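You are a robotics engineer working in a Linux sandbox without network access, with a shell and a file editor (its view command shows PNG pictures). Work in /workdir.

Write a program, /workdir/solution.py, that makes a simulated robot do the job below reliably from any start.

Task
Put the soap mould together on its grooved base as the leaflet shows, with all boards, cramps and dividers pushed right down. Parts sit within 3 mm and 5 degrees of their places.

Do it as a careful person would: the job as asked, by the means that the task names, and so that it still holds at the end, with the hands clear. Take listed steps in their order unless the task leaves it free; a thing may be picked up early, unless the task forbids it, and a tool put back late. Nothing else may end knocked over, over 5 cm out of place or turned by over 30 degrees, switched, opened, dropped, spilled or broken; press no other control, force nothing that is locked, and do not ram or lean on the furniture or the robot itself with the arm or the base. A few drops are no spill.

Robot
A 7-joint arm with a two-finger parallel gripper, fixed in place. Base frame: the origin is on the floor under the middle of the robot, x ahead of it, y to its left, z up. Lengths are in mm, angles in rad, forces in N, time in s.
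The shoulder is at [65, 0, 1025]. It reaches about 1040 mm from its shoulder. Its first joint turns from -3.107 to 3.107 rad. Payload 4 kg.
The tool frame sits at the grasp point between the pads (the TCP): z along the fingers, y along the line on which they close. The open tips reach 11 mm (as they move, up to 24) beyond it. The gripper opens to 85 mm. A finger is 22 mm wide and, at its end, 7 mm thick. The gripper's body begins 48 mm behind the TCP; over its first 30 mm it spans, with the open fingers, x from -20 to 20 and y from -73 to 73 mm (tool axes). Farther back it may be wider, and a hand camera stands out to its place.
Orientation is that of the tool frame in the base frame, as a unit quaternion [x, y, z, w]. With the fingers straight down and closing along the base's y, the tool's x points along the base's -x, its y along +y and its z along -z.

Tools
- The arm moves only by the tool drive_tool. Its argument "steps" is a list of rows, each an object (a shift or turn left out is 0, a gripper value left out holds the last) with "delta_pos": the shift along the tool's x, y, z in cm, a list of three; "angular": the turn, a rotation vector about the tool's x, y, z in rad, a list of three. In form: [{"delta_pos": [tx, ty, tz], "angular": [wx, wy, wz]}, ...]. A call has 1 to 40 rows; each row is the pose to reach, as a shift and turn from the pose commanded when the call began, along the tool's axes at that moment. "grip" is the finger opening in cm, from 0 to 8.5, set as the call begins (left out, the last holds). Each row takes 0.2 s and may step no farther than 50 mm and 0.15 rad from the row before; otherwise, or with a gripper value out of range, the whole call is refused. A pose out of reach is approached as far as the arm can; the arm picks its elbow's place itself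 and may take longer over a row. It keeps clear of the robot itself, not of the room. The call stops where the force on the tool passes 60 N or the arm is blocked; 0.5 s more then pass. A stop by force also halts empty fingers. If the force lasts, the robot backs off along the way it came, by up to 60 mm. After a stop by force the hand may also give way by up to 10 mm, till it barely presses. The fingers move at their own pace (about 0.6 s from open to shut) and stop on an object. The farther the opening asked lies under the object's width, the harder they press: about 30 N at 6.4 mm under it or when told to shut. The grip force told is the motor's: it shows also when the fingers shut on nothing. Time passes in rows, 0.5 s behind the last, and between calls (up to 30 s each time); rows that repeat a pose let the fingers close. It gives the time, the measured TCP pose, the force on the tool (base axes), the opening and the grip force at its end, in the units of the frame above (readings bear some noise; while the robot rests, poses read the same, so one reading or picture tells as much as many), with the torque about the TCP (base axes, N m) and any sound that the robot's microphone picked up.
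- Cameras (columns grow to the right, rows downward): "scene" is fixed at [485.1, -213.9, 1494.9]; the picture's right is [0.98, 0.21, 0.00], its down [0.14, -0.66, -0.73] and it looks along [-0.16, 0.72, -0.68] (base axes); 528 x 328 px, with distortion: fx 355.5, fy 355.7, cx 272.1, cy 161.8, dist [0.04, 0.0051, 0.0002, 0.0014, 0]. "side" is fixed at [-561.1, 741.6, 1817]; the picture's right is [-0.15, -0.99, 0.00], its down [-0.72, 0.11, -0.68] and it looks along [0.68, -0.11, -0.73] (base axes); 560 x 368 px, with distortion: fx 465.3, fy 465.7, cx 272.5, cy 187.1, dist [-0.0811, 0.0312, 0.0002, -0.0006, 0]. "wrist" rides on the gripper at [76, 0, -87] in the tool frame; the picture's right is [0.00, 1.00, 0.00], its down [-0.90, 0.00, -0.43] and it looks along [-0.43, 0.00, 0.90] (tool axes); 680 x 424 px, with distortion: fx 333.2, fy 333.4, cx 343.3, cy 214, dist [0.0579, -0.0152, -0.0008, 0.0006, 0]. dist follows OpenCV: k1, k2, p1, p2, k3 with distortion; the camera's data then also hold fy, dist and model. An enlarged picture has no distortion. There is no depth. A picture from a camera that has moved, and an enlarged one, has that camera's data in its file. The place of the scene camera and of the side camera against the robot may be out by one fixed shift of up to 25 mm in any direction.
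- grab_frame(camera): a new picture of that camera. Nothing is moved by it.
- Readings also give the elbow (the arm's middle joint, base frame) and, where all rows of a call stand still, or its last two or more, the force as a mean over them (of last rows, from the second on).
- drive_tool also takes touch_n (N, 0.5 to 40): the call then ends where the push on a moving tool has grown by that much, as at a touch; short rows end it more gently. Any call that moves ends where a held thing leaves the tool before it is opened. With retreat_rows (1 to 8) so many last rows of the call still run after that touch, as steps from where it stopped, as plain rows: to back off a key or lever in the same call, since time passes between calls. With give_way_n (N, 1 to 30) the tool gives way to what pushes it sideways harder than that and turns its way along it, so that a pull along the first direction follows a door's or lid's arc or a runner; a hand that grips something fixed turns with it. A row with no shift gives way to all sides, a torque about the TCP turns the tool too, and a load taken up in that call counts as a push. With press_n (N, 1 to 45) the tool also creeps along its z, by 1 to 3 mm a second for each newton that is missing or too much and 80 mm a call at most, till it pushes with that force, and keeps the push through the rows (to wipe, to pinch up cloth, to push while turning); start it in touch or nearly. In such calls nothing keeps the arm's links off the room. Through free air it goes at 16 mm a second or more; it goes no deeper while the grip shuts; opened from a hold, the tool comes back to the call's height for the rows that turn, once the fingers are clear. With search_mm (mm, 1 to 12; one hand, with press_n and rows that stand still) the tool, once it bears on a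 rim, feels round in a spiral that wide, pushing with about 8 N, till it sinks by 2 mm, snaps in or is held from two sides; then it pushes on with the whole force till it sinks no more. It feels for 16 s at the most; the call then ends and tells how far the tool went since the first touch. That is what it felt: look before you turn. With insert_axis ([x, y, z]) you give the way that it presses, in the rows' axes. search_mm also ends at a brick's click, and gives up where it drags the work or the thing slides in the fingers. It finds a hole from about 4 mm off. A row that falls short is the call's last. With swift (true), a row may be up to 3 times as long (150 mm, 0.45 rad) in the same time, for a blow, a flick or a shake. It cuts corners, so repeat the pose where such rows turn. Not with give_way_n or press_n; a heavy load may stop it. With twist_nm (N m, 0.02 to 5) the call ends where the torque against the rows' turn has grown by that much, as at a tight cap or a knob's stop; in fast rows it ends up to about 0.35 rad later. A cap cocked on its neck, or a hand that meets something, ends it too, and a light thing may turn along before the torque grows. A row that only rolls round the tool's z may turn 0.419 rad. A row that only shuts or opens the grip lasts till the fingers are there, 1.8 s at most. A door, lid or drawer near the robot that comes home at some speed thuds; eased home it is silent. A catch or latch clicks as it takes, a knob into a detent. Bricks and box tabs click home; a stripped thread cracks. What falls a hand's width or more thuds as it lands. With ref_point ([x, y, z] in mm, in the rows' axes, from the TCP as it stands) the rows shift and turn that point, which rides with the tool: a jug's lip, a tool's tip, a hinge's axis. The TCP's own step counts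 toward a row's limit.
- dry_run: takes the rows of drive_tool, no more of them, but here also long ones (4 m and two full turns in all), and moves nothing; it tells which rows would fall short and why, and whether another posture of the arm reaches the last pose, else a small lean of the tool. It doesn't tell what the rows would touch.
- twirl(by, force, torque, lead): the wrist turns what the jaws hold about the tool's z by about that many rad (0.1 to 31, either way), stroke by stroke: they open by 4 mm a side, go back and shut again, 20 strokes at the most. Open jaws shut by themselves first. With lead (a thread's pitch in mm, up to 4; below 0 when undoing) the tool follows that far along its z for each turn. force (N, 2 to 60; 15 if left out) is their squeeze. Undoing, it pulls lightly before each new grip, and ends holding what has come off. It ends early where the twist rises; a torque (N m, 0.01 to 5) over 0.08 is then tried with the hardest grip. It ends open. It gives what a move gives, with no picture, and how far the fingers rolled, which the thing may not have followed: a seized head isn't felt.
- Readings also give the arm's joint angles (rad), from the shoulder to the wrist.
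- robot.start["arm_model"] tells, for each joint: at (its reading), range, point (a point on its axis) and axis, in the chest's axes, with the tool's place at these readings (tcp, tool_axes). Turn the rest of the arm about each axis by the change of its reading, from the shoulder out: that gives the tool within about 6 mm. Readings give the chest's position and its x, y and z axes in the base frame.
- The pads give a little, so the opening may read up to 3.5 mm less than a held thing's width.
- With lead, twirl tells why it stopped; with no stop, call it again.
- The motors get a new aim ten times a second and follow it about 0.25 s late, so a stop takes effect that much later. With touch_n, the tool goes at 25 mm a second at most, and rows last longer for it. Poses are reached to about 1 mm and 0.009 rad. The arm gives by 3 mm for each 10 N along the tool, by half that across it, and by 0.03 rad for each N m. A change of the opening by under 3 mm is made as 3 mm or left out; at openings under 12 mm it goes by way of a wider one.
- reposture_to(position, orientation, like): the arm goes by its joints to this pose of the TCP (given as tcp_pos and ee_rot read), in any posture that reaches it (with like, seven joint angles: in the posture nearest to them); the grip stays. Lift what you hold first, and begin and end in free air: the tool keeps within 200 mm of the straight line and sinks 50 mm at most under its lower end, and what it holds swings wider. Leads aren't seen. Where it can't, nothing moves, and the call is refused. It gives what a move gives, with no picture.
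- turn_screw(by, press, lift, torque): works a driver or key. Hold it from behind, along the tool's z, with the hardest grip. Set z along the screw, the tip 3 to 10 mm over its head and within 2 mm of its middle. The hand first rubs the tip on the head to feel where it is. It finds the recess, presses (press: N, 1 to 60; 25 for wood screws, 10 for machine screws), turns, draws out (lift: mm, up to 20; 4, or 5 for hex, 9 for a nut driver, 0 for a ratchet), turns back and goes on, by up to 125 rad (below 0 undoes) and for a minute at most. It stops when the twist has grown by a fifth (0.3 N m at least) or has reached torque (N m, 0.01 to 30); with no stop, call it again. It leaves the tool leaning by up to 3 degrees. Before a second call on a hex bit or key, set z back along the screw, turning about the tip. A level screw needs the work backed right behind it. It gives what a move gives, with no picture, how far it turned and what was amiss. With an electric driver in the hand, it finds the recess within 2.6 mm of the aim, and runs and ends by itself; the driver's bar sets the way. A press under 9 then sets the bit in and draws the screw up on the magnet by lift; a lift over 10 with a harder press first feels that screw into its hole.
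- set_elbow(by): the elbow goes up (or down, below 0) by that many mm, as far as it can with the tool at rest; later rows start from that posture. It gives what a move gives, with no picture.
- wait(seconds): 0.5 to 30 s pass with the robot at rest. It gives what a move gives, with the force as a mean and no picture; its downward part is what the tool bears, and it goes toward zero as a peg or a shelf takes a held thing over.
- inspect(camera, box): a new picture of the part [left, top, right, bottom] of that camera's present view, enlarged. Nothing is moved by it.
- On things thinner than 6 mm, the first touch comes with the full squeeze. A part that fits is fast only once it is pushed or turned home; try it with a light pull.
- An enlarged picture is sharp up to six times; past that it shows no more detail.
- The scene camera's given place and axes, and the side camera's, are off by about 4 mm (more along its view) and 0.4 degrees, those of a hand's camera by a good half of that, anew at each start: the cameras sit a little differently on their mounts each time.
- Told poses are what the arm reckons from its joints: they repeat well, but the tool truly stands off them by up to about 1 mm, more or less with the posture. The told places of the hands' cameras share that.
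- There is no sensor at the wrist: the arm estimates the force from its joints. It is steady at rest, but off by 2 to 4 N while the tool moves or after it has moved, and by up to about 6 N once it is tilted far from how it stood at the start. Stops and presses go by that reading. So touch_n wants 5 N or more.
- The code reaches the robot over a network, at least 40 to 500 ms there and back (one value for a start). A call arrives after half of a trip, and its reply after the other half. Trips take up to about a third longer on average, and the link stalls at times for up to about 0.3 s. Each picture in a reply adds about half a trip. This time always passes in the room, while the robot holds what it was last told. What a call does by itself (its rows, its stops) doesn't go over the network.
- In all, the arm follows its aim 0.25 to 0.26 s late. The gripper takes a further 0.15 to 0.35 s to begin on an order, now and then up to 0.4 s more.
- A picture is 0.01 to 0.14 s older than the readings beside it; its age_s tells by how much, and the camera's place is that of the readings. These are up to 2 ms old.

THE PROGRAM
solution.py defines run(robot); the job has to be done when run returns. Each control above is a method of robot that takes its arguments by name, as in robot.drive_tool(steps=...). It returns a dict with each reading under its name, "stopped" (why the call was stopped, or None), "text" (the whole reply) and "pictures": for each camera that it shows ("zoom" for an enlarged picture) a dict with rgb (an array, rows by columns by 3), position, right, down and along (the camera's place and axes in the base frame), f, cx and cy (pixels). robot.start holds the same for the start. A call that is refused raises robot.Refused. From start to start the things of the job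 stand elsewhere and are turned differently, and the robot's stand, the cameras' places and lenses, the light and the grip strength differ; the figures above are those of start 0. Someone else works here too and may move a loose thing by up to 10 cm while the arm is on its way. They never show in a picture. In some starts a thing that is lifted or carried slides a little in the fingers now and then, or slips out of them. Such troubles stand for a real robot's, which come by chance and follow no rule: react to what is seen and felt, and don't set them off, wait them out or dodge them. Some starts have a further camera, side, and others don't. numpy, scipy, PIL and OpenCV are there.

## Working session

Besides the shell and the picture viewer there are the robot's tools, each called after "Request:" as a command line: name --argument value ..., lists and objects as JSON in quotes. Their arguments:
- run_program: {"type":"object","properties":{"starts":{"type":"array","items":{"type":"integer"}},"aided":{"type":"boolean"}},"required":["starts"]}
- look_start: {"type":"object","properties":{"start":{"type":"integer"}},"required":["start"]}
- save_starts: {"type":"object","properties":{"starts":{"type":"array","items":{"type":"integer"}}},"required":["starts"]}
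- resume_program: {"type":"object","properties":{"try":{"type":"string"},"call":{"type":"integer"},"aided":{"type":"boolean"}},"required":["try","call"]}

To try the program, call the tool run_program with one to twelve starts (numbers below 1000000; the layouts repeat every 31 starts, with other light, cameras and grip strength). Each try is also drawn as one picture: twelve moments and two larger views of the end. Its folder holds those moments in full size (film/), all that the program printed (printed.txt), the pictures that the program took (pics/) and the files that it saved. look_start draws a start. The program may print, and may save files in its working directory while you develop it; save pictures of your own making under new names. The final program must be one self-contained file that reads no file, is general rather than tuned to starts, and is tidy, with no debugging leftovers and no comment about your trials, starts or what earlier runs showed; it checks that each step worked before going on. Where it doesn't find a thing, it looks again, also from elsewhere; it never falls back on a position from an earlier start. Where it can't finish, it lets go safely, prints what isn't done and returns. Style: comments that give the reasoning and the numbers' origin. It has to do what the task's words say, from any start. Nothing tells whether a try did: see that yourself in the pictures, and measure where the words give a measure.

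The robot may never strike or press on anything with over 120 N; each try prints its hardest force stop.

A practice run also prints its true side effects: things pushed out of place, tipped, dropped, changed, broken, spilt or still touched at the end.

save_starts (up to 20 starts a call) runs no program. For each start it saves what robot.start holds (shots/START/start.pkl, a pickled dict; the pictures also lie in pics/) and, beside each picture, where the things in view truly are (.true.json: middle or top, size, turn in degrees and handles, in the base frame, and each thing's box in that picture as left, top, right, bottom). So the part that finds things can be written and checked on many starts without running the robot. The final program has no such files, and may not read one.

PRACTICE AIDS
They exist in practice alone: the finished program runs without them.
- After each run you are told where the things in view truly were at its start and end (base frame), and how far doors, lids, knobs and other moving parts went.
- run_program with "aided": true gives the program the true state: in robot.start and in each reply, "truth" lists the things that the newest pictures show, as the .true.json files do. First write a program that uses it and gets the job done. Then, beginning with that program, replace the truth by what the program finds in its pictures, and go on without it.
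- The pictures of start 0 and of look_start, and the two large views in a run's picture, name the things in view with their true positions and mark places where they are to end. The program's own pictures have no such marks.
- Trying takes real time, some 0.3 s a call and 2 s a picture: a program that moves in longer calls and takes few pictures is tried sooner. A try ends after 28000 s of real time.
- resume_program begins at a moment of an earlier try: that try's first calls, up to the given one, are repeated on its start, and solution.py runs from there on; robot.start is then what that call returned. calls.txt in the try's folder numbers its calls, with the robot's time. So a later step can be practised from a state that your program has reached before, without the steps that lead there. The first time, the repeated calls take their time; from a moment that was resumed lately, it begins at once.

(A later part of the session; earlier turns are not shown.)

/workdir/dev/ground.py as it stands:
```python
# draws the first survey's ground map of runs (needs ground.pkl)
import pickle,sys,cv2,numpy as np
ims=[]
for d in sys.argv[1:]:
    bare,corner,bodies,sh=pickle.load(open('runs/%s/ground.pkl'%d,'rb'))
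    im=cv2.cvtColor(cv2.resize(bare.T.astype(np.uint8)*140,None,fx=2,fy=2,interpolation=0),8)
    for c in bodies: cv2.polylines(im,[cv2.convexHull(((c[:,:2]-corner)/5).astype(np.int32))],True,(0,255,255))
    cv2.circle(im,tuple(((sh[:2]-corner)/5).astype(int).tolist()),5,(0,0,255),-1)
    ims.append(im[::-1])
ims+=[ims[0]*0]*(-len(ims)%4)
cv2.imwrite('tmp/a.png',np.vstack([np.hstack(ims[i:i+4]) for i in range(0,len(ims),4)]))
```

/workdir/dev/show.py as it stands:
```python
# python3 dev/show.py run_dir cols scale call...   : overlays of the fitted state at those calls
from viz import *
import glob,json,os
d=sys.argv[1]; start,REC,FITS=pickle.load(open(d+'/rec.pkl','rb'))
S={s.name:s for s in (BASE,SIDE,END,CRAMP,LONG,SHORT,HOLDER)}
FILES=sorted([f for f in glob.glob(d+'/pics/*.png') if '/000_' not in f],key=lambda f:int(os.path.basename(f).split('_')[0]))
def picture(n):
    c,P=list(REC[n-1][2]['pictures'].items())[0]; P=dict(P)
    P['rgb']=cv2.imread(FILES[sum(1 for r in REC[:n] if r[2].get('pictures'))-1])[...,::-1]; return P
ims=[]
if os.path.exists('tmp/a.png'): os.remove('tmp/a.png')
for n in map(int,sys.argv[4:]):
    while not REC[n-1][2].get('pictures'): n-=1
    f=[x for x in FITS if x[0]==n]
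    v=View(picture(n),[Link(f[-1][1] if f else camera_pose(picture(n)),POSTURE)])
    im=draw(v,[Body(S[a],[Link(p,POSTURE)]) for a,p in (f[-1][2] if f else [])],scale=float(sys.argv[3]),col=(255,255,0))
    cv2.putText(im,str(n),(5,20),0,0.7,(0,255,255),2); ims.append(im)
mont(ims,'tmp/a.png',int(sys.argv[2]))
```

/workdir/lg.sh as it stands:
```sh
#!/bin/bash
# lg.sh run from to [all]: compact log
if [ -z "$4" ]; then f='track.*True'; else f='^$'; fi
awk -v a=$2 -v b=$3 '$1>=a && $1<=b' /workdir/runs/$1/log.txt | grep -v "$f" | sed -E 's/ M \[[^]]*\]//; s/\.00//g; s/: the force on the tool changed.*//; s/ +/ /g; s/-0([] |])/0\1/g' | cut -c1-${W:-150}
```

Request:
run_program --starts '[100,101,102,103,104,105,106,107,108,109,110,111]'

```text
start 100: the program ran to its end; ended at 585 s after 514 calls; force stops 0; side effects: none; picture: runs/040_start100/film.png
truly, at the start (base frame, mm): grooved mould base middle [454.0, 560.0, 757.0], turned 141.0 degrees; long mould side middle [253.0, 703.0, 777.0], turned 47.0 degrees; short mould end middle [14.0, 694.0, 774.0], turned 41.0 degrees; dark wooden cramp middle [383.0, 371.0, 768.0], turned 4.0 degrees; long mould side middle [223.0, 734.0, 777.0], turned 46.0 degrees; short mould end middle [137.0, 821.0, 774.0], turned -70.0 degrees; dark wooden cramp middle [261.0, 488.0, 768.0], turned -101.0 degrees; long white divider middle [559.0, 312.0, 789.0], turned 65.0 degrees; short white divider middle [600.0, 294.0, 789.0], turned -25.0 degrees; short white divider middle [641.0, 275.0, 789.0], turned -25.0 degrees; short white divider middle [682.0, 256.0, 789.0], turned -25.0 degrees
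truly, at the end (base frame, mm): grooved mould base middle [454.0, 561.0, 757.0], turned 141.0 degrees; long mould side middle [415.0, 512.0, 792.0], turned -39.0 degrees; short mould end middle [549.0, 483.0, 796.0], turned 141.0 degrees; dark wooden cramp middle [340.0, 653.0, 813.0], turned 141.0 degrees; long mould side middle [493.0, 608.0, 792.0], turned 141.0 degrees; short mould end middle [358.0, 638.0, 796.0], turned -39.0 degrees; dark wooden cramp middle [568.0, 467.0, 814.0], turned -39.0 degrees; long white divider middle [454.0, 560.0, 803.0], turned 141.0 degrees; short white divider middle [500.0, 523.0, 803.0], turned 140.0 degrees; short white divider middle [409.0, 597.0, 803.0], turned 141.0 degrees; short white divider middle [454.0, 560.0, 803.0], turned 141.0 degrees; divider holder middle [621.0, 284.0, 761.0], turned -24.0 degrees
real 895 s ['409:divider@49']

start 101: the program ran to its end; ended at 530 s after 444 calls; force stops 0; side effects: none; picture: runs/040_start101/film.png
truly, at the start (base frame, mm): grooved mould base middle [473.0, 441.0, 742.0], turned -45.0 degrees; long mould side middle [321.0, 600.0, 763.0], turned 42.0 degrees; short mould end middle [157.0, 582.0, 759.0], turned -40.0 degrees; dark wooden cramp middle [438.0, 212.0, 753.0], turned 40.0 degrees; long mould side middle [250.0, 610.0, 763.0], turned 42.0 degrees; short mould end middle [154.0, 678.0, 759.0], turned 109.0 degrees; dark wooden cramp middle [315.0, 398.0, 753.0], turned -143.0 degrees; long white divider middle [611.0, 179.0, 774.0], turned 26.0 degrees; short white divider middle [631.0, 139.0, 774.0], turned -64.0 degrees; short white divider middle [650.0, 98.0, 774.0], turned -64.0 degrees; short white divider middle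 [670.0, 58.0, 774.0], turned -64.0 degrees; divider holder middle [641.0, 118.0, 746.0], turned -64.0 degrees
truly, at the end (base frame, mm): grooved mould base middle [473.0, 441.0, 742.0], turned -45.0 degrees; long mould side middle [517.0, 485.0, 778.0], turned 135.0 degrees; short mould end middle [560.0, 354.0, 781.0], turned 135.0 degrees; dark wooden cramp middle [577.0, 337.0, 799.0], turned 135.0 degrees; long mould side middle [429.0, 397.0, 777.0], turned -45.0 degrees; short mould end middle [386.0, 529.0, 781.0], turned -45.0 degrees; dark wooden cramp middle [369.0, 546.0, 799.0], turned -45.0 degrees; long white divider middle [473.0, 441.0, 788.0], turned 135.0 degrees; short white divider middle [432.0, 483.0, 788.0], turned -45.0 degrees; short white divider middle [473.0, 441.0, 789.0], turned -45.0 degrees; short white divider middle [515.0, 400.0, 789.0], turned -45.0 degrees; divider holder middle [641.0, 118.0, 746.0], turned -64.0 degrees
real 795 s

start 102: the program ran to its end; ended at 480 s after 476 calls; force stops 0; side effects: none; picture: runs/040_start102/film.png
truly, at the start (base frame, mm): grooved mould base middle [476.0, 524.0, 741.0], turned -47.0 degrees; long mould side middle [276.0, 660.0, 762.0], turned 35.0 degrees; short mould end middle [219.0, 831.0, 758.0], turned -147.0 degrees; dark wooden cramp middle [349.0, 332.0, 752.0], turned 39.0 degrees; long mould side middle [240.0, 708.0, 762.0], turned 38.0 degrees; short mould end middle [89.0, 716.0, 758.0], turned 143.0 degrees; dark wooden cramp middle [339.0, 439.0, 752.0], turned 47.0 degrees; long white divider middle [591.0, 259.0, 773.0], turned 21.0 degrees; short white divider middle [608.0, 217.0, 773.0], turned -69.0 degrees; short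 white divider middle [624.0, 175.0, 773.0], turned -69.0 degrees; short white divider middle [640.0, 134.0, 773.0], turned -69.0 degrees
truly, at the end (base frame, mm): grooved mould base middle [476.0, 525.0, 741.0], turned -47.0 degrees; long mould side middle [431.0, 482.0, 776.0], turned -47.0 degrees; short mould end middle [560.0, 434.0, 780.0], turned 133.0 degrees; dark wooden cramp middle [377.0, 633.0, 797.0], turned -48.0 degrees; long mould side middle [522.0, 566.0, 776.0], turned 133.0 degrees; short mould end middle [393.0, 615.0, 780.0], turned -47.0 degrees; dark wooden cramp middle [576.0, 417.0, 798.0], turned -47.0 degrees; long white divider middle [476.0, 525.0, 787.0], turned 133.0 degrees; short white divider middle [516.0, 482.0, 788.0], turned -47.0 degrees; short white divider middle [476.0, 525.0, 788.0], turned -47.0 degrees; short white divider middle [436.0, 568.0, 788.0], turned -49.0 degrees; divider holder middle [616.0, 196.0, 745.0], turned -69.0 degrees
real 748 s ['52:ng side@15', '398:proud divider', '446:divider@49']

start 103: the program ran to its end; ended at 568 s after 445 calls; force stops 0; side effects: none; picture: runs/040_start103/film.png
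truly, at the start (base frame, mm): grooved mould base middle [425.0, 427.0, 747.0], turned -49.0 degrees; long mould side middle [234.0, 537.0, 767.0], turned 46.0 degrees; short mould end middle [104.0, 583.0, 763.0], turned -167.0 degrees; dark wooden cramp middle [381.0, 217.0, 758.0], turned 44.0 degrees; long mould side middle [193.0, 548.0, 767.0], turned 46.0 degrees; short mould end middle [166.0, 719.0, 763.0], turned -148.0 degrees; dark wooden cramp middle [247.0, 277.0, 758.0], turned 51.0 degrees; long white divider middle [574.0, 226.0, 779.0], turned 45.0 degrees; short white divider middle [606.0, 194.0, 779.0], turned -45.0 degrees; short white divider middle [638.0, 162.0, 779.0], turned -45.0 degrees; short white divider middle [669.0, 130.0, 779.0], turned -45.0 degrees; divider holder middle [622.0, 178.0, 751.0], turned -45.0 degrees
truly, at the end (base frame, mm): grooved mould base middle [425.0, 428.0, 747.0], turned -49.0 degrees; long mould side middle [378.0, 387.0, 782.0], turned -49.0 degrees; short mould end middle [506.0, 335.0, 785.0], turned 130.0 degrees; dark wooden cramp middle [329.0, 540.0, 803.0], turned -49.0 degrees; long mould side middle [473.0, 469.0, 782.0], turned 131.0 degrees; short mould end middle [346.0, 522.0, 785.0], turned -49.0 degrees; dark wooden cramp middle [521.0, 316.0, 803.0], turned -49.0 degrees; long white divider middle [425.0, 429.0, 793.0], turned 131.0 degrees; short white divider middle [387.0, 473.0, 793.0], turned -49.0 degrees; short white divider middle [426.0, 428.0, 793.0], turned 131.0 degrees; short white divider middle [464.0, 384.0, 793.0], turned -49.0 degrees; divider holder middle [622.0, 178.0, 751.0], turned -45.0 degrees
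real 816 s

start 104: the program ran to its end; ended at 603 s after 478 calls; force stops 0; side effects: none; picture: runs/040_start104/film.png
truly, at the start (base frame, mm): grooved mould base middle [378.0, 500.0, 747.0], turned -34.0 degrees; long mould side middle [185.0, 611.0, 767.0], turned 49.0 degrees; short mould end middle [9.0, 621.0, 764.0], turned 106.0 degrees; dark wooden cramp middle [361.0, 302.0, 758.0], turned 57.0 degrees; long mould side middle [147.0, 625.0, 767.0], turned 49.0 degrees; short mould end middle [151.0, 787.0, 764.0], turned -89.0 degrees; dark wooden cramp middle [214.0, 416.0, 758.0], turned 49.0 degrees; long white divider middle [585.0, 328.0, 779.0], turned 43.0 degrees; short white divider middle [616.0, 295.0, 779.0], turned -47.0 degrees; short white divider middle [647.0, 262.0, 779.0], turned -47.0 degrees; short white divider middle [678.0, 230.0, 779.0], turned -47.0 degrees
truly, at the end (base frame, mm): grooved mould base middle [378.0, 500.0, 747.0], turned -34.0 degrees; long mould side middle [412.0, 552.0, 782.0], turned 146.0 degrees; short mould end middle [480.0, 432.0, 786.0], turned 146.0 degrees; dark wooden cramp middle [500.0, 419.0, 803.0], turned 146.0 degrees; long mould side middle [343.0, 449.0, 782.0], turned -34.0 degrees; short mould end middle [276.0, 569.0, 786.0], turned -34.0 degrees; dark wooden cramp middle [255.0, 582.0, 803.0], turned -34.0 degrees; long white divider middle [377.0, 501.0, 793.0], turned -34.0 degrees; short white divider middle [377.0, 501.0, 793.0], turned -34.0 degrees; short white divider middle [426.0, 468.0, 793.0], turned -34.0 degrees; short white divider middle [328.0, 534.0, 793.0], turned -35.0 degrees; divider holder middle [632.0, 278.0, 751.0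], turned -47.0 degrees
real 878 s ['47:ng side@15']

start 105: the program ran to its end; ended at 513 s after 468 calls; force stops 0; side effects: none; picture: runs/040_start105/film.png
truly, at the start (base frame, mm): grooved mould base middle [469.0, 463.0, 760.0], turned -46.0 degrees; long mould side middle [349.0, 649.0, 780.0], turned 43.0 degrees; short mould end middle [320.0, 388.0, 776.0], turned -114.0 degrees; dark wooden cramp middle [416.0, 260.0, 771.0], turned 67.0 degrees; long mould side middle [254.0, 619.0, 780.0], turned 40.0 degrees; short mould end middle [316.0, 753.0, 776.0], turned 151.0 degrees; dark wooden cramp middle [235.0, 378.0, 771.0], turned 34.0 degrees; long white divider middle [572.0, 189.0, 792.0], turned 61.0 degrees; short white divider middle [611.0, 167.0, 792.0], turned -29.0 degrees; short white divider middle [651.0, 145.0, 792.0], turned -29.0 degrees; short white divider middle [690.0, 123.0, 792.0], turned -29.0 degrees; divider holder middle [631.0, 156.0, 764.0], turned -29.0 degrees
truly, at the end (base frame, mm): grooved mould base middle [469.0, 463.0, 760.0], turned -46.0 degrees; long mould side middle [425.0, 421.0, 795.0], turned -46.0 degrees; short mould end middle [385.0, 553.0, 798.0], turned -46.0 degrees; dark wooden cramp middle [368.0, 571.0, 816.0], turned 134.0 degrees; long mould side middle [514.0, 507.0, 795.0], turned 134.0 degrees; short mould end middle [554.0, 375.0, 798.0], turned 134.0 degrees; dark wooden cramp middle [571.0, 358.0, 816.0], turned 134.0 degrees; long white divider middle [469.0, 465.0, 806.0], turned -46.0 degrees; short white divider middle [510.0, 422.0, 806.0], turned -46.0 degrees; short white divider middle [469.0, 465.0, 806.0], turned 134.0 degrees; short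 white divider middle [428.0, 507.0, 806.0], turned 134.0 degrees; divider holder middle [631.0, 156.0, 764.0], turned -29.0 degrees; leaflet middle [732.0, 590.0, 881.0], turned -51.0 degrees
real 757 s ['118:row 6: held thing left tool; commanded p', '209:proud cramp']

start 106: the program ran to its end; ended at 488 s after 475 calls; force stops 0; side effects: none; picture: runs/040_start106/film.png
truly, at the start (base frame, mm): grooved mould base middle [332.0, 475.0, 748.0], turned -58.0 degrees; long mould side middle [180.0, 642.0, 768.0], turned 47.0 degrees; short mould end middle [-8.0, 692.0, 764.0], turned -146.0 degrees; dark wooden cramp middle [309.0, 261.0, 759.0], turned 49.0 degrees; long mould side middle [115.0, 641.0, 768.0], turned 44.0 degrees; short mould end middle [201.0, 869.0, 764.0], turned 62.0 degrees; dark wooden cramp middle [165.0, 431.0, 759.0], turned 41.0 degrees; long white divider middle [537.0, 338.0, 780.0], turned 33.0 degrees; short white divider middle [562.0, 301.0, 780.0], turned -57.0 degrees; short white divider middle [586.0, 263.0, 780.0], turned -57.0 degrees; short white divider middle [611.0, 225.0, 780.0], turned -57.0 degrees
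truly, at the end (base frame, mm): grooved mould base middle [332.0, 475.0, 748.0], turned -58.0 degrees; long mould side middle [384.0, 509.0, 783.0], turned 122.0 degrees; short mould end middle [267.0, 580.0, 787.0], turned -58.0 degrees; dark wooden cramp middle [410.0, 351.0, 804.0], turned -58.0 degrees; long mould side middle [279.0, 442.0, 783.0], turned -58.0 degrees; short mould end middle [397.0, 372.0, 787.0], turned 122.0 degrees; dark wooden cramp middle [253.0, 600.0, 804.0], turned -58.0 degrees; long white divider middle [331.0, 477.0, 794.0], turned 122.0 degrees; short white divider middle [363.0, 427.0, 794.0], turned -60.0 degrees; short white divider middle [331.0, 477.0, 794.0], turned -58.0 degrees; short white divider middle [300.0, 527.0, 794.0], turned 121.0 degrees; divider holder middle [574.0, 282.0, 752.0], turned -57.0 degrees
real 754 s ['47:ng side@15']

start 107: the program ran to its end; ended at 548 s after 496 calls; force stops 0; side effects: none; picture: runs/040_start107/film.png
truly, at the start (base frame, mm): grooved mould base middle [520.0, 461.0, 744.0], turned -53.0 degrees; long mould side middle [365.0, 632.0, 764.0], turned 44.0 degrees; short mould end middle [166.0, 627.0, 761.0], turned -73.0 degrees; dark wooden cramp middle [462.0, 266.0, 755.0], turned 50.0 degrees; long mould side middle [334.0, 659.0, 764.0], turned 43.0 degrees; short mould end middle [305.0, 712.0, 761.0], turned -61.0 degrees; dark wooden cramp middle [343.0, 413.0, 755.0], turned 46.0 degrees; long white divider middle [671.0, 258.0, 776.0], turned 45.0 degrees; short white divider middle [703.0, 227.0, 776.0], turned -45.0 degrees; short white divider middle [735.0, 195.0, 776.0], turned -45.0 degrees; short white divider middle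 [767.0, 164.0, 776.0], turned -45.0 degrees
truly, at the end (base frame, mm): grooved mould base middle [520.0, 461.0, 744.0], turned -53.0 degrees; long mould side middle [470.0, 424.0, 779.0], turned -53.0 degrees; short mould end middle [595.0, 363.0, 783.0], turned 127.0 degrees; dark wooden cramp middle [432.0, 579.0, 800.0], turned -53.0 degrees; long mould side middle [570.0, 499.0, 779.0], turned 127.0 degrees; short mould end middle [447.0, 560.0, 783.0], turned -53.0 degrees; dark wooden cramp middle [608.0, 344.0, 800.0], turned -53.0 degrees; long white divider middle [521.0, 461.0, 790.0], turned 127.0 degrees; short white divider middle [486.0, 507.0, 790.0], turned -53.0 degrees; short white divider middle [521.0, 460.0, 790.0], turned -53.0 degrees; short white divider middle [557.0, 413.0, 790.0], turned -53.0 degrees; divider holder middle [719.0, 211.0, 748.0], turned -45.0 degrees
real 838 s ['462:divider@49']

start 108: the program ran to its end; ended at 553 s after 467 calls; force stops 0; side effects: none; picture: runs/040_start108/film.png
truly, at the start (base frame, mm): grooved mould base middle [480.0, 447.0, 751.0], turned -38.0 degrees; long mould side middle [324.0, 616.0, 771.0], turned 47.0 degrees; short mould end middle [118.0, 581.0, 767.0], turned 7.0 degrees; dark wooden cramp middle [411.0, 230.0, 762.0], turned -124.0 degrees; long mould side middle [244.0, 583.0, 771.0], turned 49.0 degrees; short mould end middle [75.0, 665.0, 767.0], turned -55.0 degrees; dark wooden cramp middle [259.0, 393.0, 762.0], turned 36.0 degrees; long white divider middle [638.0, 216.0, 783.0], turned 70.0 degrees; short white divider middle [680.0, 201.0, 783.0], turned -20.0 degrees; short white divider middle [723.0, 186.0, 783.0], turned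 -20.0 degrees; short white divider middle [765.0, 171.0, 783.0], turned -20.0 degrees; divider holder middle [701.0, 194.0, 755.0], turned -20.0 degrees; leaflet middle [702.0, 571.0, 872.0], turned -50.0 degrees
truly, at the end (base frame, mm): grooved mould base middle [480.0, 448.0, 751.0], turned -38.0 degrees; long mould side middle [443.0, 399.0, 786.0], turned -38.0 degrees; short mould end middle [383.0, 523.0, 789.0], turned -38.0 degrees; dark wooden cramp middle [597.0, 358.0, 807.0], turned -38.0 degrees; long mould side middle [518.0, 497.0, 786.0], turned 142.0 degrees; short mould end middle [578.0, 373.0, 789.0], turned 142.0 degrees; dark wooden cramp middle [364.0, 538.0, 807.0], turned 142.0 degrees; long white divider middle [480.0, 449.0, 797.0], turned -38.0 degrees; short white divider middle [527.0, 413.0, 797.0], turned -38.0 degrees; short white divider middle [433.0, 485.0, 797.0], turned -38.0 degrees; short white divider middle [480.0, 449.0, 797.0], turned -38.0 degrees; divider holder middle [701.0, 194.0, 755.0], turned -20.0 degrees; leaflet middle [702.0, 571.0, 872.0], turned -50.0 degrees
real 824 s ['372:divider@49']

start 109: the program ran to its end; ended at 610 s after 465 calls; force stops 0; side effects: none; picture: runs/040_start109/film.png
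truly, at the start (base frame, mm): grooved mould base middle [428.0, 424.0, 745.0], turned -47.0 degrees; long mould side middle [218.0, 534.0, 765.0], turned 44.0 degrees; short mould end middle [10.0, 598.0, 761.0], turned 62.0 degrees; dark wooden cramp middle [457.0, 155.0, 756.0], turned 48.0 degrees; long mould side middle [193.0, 636.0, 765.0], turned 42.0 degrees; short mould end middle [92.0, 681.0, 761.0], turned -73.0 degrees; dark wooden cramp middle [304.0, 307.0, 756.0], turned 61.0 degrees; long white divider middle [595.0, 227.0, 777.0], turned 59.0 degrees; short white divider middle [634.0, 204.0, 777.0], turned -31.0 degrees; short white divider middle [672.0, 181.0, 777.0], turned -31.0 degrees; short white divider middle [711.0, 157.0, 777.0], turned -31.0 degrees; divider holder middle [653.0, 192.0, 749.0], turned -31.0 degrees; leaflet middle [655.0, 573.0, 867.0], turned -42.0 degrees
truly, at the end (base frame, mm): grooved mould base middle [428.0, 424.0, 745.0], turned -47.0 degrees; long mould side middle [474.0, 467.0, 780.0], turned 133.0 degrees; short mould end middle [512.0, 334.0, 784.0], turned 133.0 degrees; dark wooden cramp middle [329.0, 532.0, 801.0], turned -47.0 degrees; long mould side middle [383.0, 382.0, 780.0], turned -47.0 degrees; short mould end middle [345.0, 515.0, 784.0], turned -47.0 degrees; dark wooden cramp middle [529.0, 317.0, 801.0], turned -47.0 degrees; long white divider middle [429.0, 424.0, 791.0], turned -47.0 degrees; short white divider middle [469.0, 381.0, 791.0], turned -47.0 degrees; short white divider middle [429.0, 424.0, 791.0], turned -47.0 degrees; short white divider middle [389.0, 468.0, 791.0], turned -47.0 degrees; divider holder middle [653.0, 192.0, 749.0], turned -31.0 degrees; leaflet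 middle [655.0, 573.0, 867.0], turned -42.0 degrees
real 879 s ['193:proud cramp']

start 110: the program ran to its end; ended at 1265 s after 700 calls; force stops 0; side effects: none; picture: runs/040_start110/film.png
truly, at the start (base frame, mm): grooved mould base middle [612.0, 78.0, 748.0], turned -93.0 degrees; long mould side middle [601.0, 297.0, 768.0], turned -5.0 degrees; short mould end middle [479.0, 452.0, 764.0], turned 88.0 degrees; dark wooden cramp middle [483.0, 60.0, 759.0], turned 5.0 degrees; long mould side middle [615.0, 371.0, 768.0], turned 2.0 degrees; short mould end middle [627.0, 491.0, 764.0], turned -53.0 degrees; dark wooden cramp middle [417.0, 172.0, 759.0], turned 14.0 degrees; long white divider middle [535.0, -186.0, 780.0], turned 6.0 degrees; short white divider middle [540.0, -231.0, 780.0], turned -84.0 degrees; short white divider middle [545.0, -276.0, 780.0], turned -84.0 degrees; short white divider middle [550.0, -321.0, 780.0], turned -84.0 degrees; divider holder middle [542.0, -253.0, 752.0], turned -84.0 degrees
truly, at the end (base frame, mm): grooved mould base middle [612.0, 78.0, 748.0], turned -93.0 degrees; long mould side middle [674.0, 75.0, 783.0], turned 88.0 degrees; short mould end middle [606.0, -45.0, 786.0], turned 87.0 degrees; dark wooden cramp middle [452.0, 7.0, 745.0], turned 167.0 degrees; long mould side middle [550.0, 80.0, 783.0], turned -93.0 degrees; short mould end middle [617.0, 200.0, 786.0], turned -93.0 degrees; dark wooden cramp middle [618.0, 225.0, 804.0], turned 87.0 degrees; long white divider middle [535.0, -186.0, 780.0], turned 6.0 degrees; short white divider middle [540.0, -231.0, 780.0], turned -84.0 degrees; short white divider middle [545.0, -276.0, 780.0], turned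 -84.0 degrees; short white divider middle [550.0, -321.0, 780.0], turned -84.0 degrees
The mould is not finished: a cramp is not to be found. Parts not in place: cramp, long divider, short divider, short divider, short divider.
real 1297 s ['201:row 11: held thing left tool; commanded ', '241:down0', '242:row 4: held thing left tool; commanded p', '276:a cramp is not to be found', '308:a cramp is not to be found', '340:a cramp is not to be found', '372:a cramp is not to be found', '404:cramp is no longer where it was', '438:a cramp is not to be found', '470:a cramp is not to be found', '502:a cramp is not to be found', '534:a cramp is not to be found', '566:a cramp is not to be found', '598:a cramp is not to be found', '631:a cramp is not to be found', '664:a cramp is not to be found', '697:a cramp is not to be found']

start 111: the program ran to its end; ended at 457 s after 442 calls; force stops 0; side effects: none; picture: runs/040_start111/film.png
truly, at the start (base frame, mm): grooved mould base middle [496.0, 498.0, 751.0], turned -38.0 degrees; long mould side middle [325.0, 644.0, 772.0], turned 48.0 degrees; short mould end middle [140.0, 638.0, 768.0], turned 133.0 degrees; dark wooden cramp middle [456.0, 284.0, 762.0], turned 42.0 degrees; long mould side middle [264.0, 670.0, 772.0], turned 51.0 degrees; short mould end middle [165.0, 747.0, 768.0], turned -44.0 degrees; dark wooden cramp middle [328.0, 451.0, 762.0], turned -134.0 degrees; long white divider middle [639.0, 305.0, 783.0], turned 46.0 degrees; short white divider middle [672.0, 274.0, 783.0], turned -44.0 degrees; short white divider middle [705.0, 243.0, 783.0], turned -44.0 degrees; short white divider middle [737.0, 212.0, 783.0], turned -44.0 degrees
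truly, at the end (base frame, mm): grooved mould base middle [496.0, 498.0, 751.0], turned -38.0 degrees; long mould side middle [535.0, 548.0, 786.0], turned 142.0 degrees; short mould end middle [594.0, 424.0, 790.0], turned 142.0 degrees; dark wooden cramp middle [613.0, 408.0, 807.0], turned 142.0 degrees; long mould side middle [458.0, 449.0, 786.0], turned -38.0 degrees; short mould end middle [400.0, 574.0, 790.0], turned -38.0 degrees; dark wooden cramp middle [380.0, 588.0, 808.0], turned -38.0 degrees; long white divider middle [496.0, 499.0, 797.0], turned -38.0 degrees; short white divider middle [450.0, 536.0, 797.0], turned -38.0 degrees; short white divider middle [543.0, 463.0, 798.0], turned -38.0 degrees; short white divider middle [496.0, 499.0, 798.0], turned -38.0 degrees; divider holder middle [688.0, 258.0, 755.0], turned -44.0 degrees
real 720 s
```

```bash
cd /workdir && ls runs/040_start110 runs/040_start110/film | head -50 | tr '\n' ' '; W=200 ./lg.sh 040_start110 196 280 | grep -v "drive.*x[0-9]* F\|repos" | cut -c1-170; W=200 ./lg.sh 040_start110 395 405 | grep -v drive; python3 dev/ground.py 040_start110; cp tmp/a.png tmp/g.png; python3 dev/show.py runs/040_start110 3 0.62 240 241 249 251 253; python3 - <<'E'
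import cv2
a=cv2.imread('tmp/a.png'); g=cv2.imread('tmp/g.png')[30:290,:322]; a[-260:,-322:]=g; cv2.imwrite('tmp/a.png',a)
E
```

```text
runs/040_start110: calls.txt film film.png ground.pkl log.txt pics printed.txt rec.pkl solution.py state_203.pkl state_244.pkl state_278.pkl state_310.pkl state_342.pkl state_374.pkl state_406.pkl state_440.pkl state_472.pkl state_504.pkl state_536.pkl state_568.pkl state_600.pkl state_633.pkl state_666.pkl  runs/040_start110/film: 00_0s.png 01_37s.png 02_92s.png 03_134s.png 04_197s.png 05_282s.png 06_400s.png 07_581s.png 08_813s.png 09_961s.png 10_1130s.png 11_1265s.png  196 238.5 drive [-0.17 0.02 23.02|0 0 0]x6 {'touch_n': 10.0} F [0.3 0.7 -1.0] w 26.7 
 198 240.5 drive [0 0 0|0 0 0]x4 {'grip': 0.0} F [0.5 0.7 -0.9] w 15.8 
 200 240.5 PUT cramp [-147.0 0.0 45.0]
 201 243.4 TROUBLE the arm stopped (stopped in row 11: the held thing left the tool; the commanded pose is now the measured one)
 201 243.4 CAUGHT Trouble the arm stopped (stopped in row 11: the held thing left the tool; the commanded pose is now the measured one)
 228 284.4 EXAMINE cramp True [440.2 73.8 744.4] up [ 0. -1. -0.01] miss None
 228 284.4 SURVEY level 736.5 mount [0.24 -0.17 2.15|-3 1 -3] [('base', [612.0, 78.0, 736.0], 87), ('long divider', [535.0, -187.0, 745.0], -174), ('short divider', [544.
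 228 284.4 PICK cramp [461.7 68.9 744.6] x 0.0 pitch -0.78 depth 13.0 roll 0
 230 296.4 drive [-13.88 -179.89 167.95|-269 -971 -1551]x33 {'grip': 3.1} F [0.3 -0.2 -0.9] w 30.7 
 236 300.9 drive [-0.48 0.79 29.31|1 1 -1]x8 {'touch_n': 10.0} F [0.3 -0.1 -1.8] w 30.7 
 239 303.1 drive [0 0 0|0 0 0]x4 {'grip': 0.0} F [0.4 0.1 -1.3] w 20.1 
 241 303.1 SETDOWN [629.0 353.7 821.0] up [1.0 0.0 -0.0] polar [0.6 633.7 837.9 0.7 -0.0 0.8 0.0]
 242 304.7 TROUBLE the arm stopped (stopped in row 4: the held thing left the tool; the commanded pose is now the measured one)
 242 304.7 CAUGHT Trouble the arm stopped (stopped in row 4: the held thing left the tool; the commanded pose is now the measured one)
 276 365.6 SURVEY level 737.3 mount [0.24 -0.17 2.15|-3 1 -3] [('base', [612.0, 77.0, 737.0], 87), ('long divider', [535.0, -187.0, 745.0], -174), ('short divider', [544.
 276 365.6 TROUBLE a cramp is not to be found
 276 365.6 CAUGHT Trouble a cramp is not to be found
 397 616.7 EXAMINE cramp True [443.5 73.1 745.6] up [ 0. -1. 0.] miss None
 397 616.7 SURVEY level 737.3 mount [0.24 -0.17 2.15|-3 1 -3] [('base', [612.0, 77.0, 737.0], 87), ('long divider', [535.0, -187.0, 745.0], 6), ('short divider', [549.0, -321.0, 745.0], -174), ('short
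 397 616.7 PICK cramp [464.9 68.3 745.6] x 0.0 pitch -0.78 depth 13.0 roll 0
 404 631.0 track cramp False 0.09/34 0.02/22 [0 0 0|0 0 0] top[0.19 -0.34 0.37|0 1 -1]
 404 631.0 TROUBLE the cramp is no longer where it was
 404 631.0 CAUGHT Trouble the cramp is no longer where it was
```

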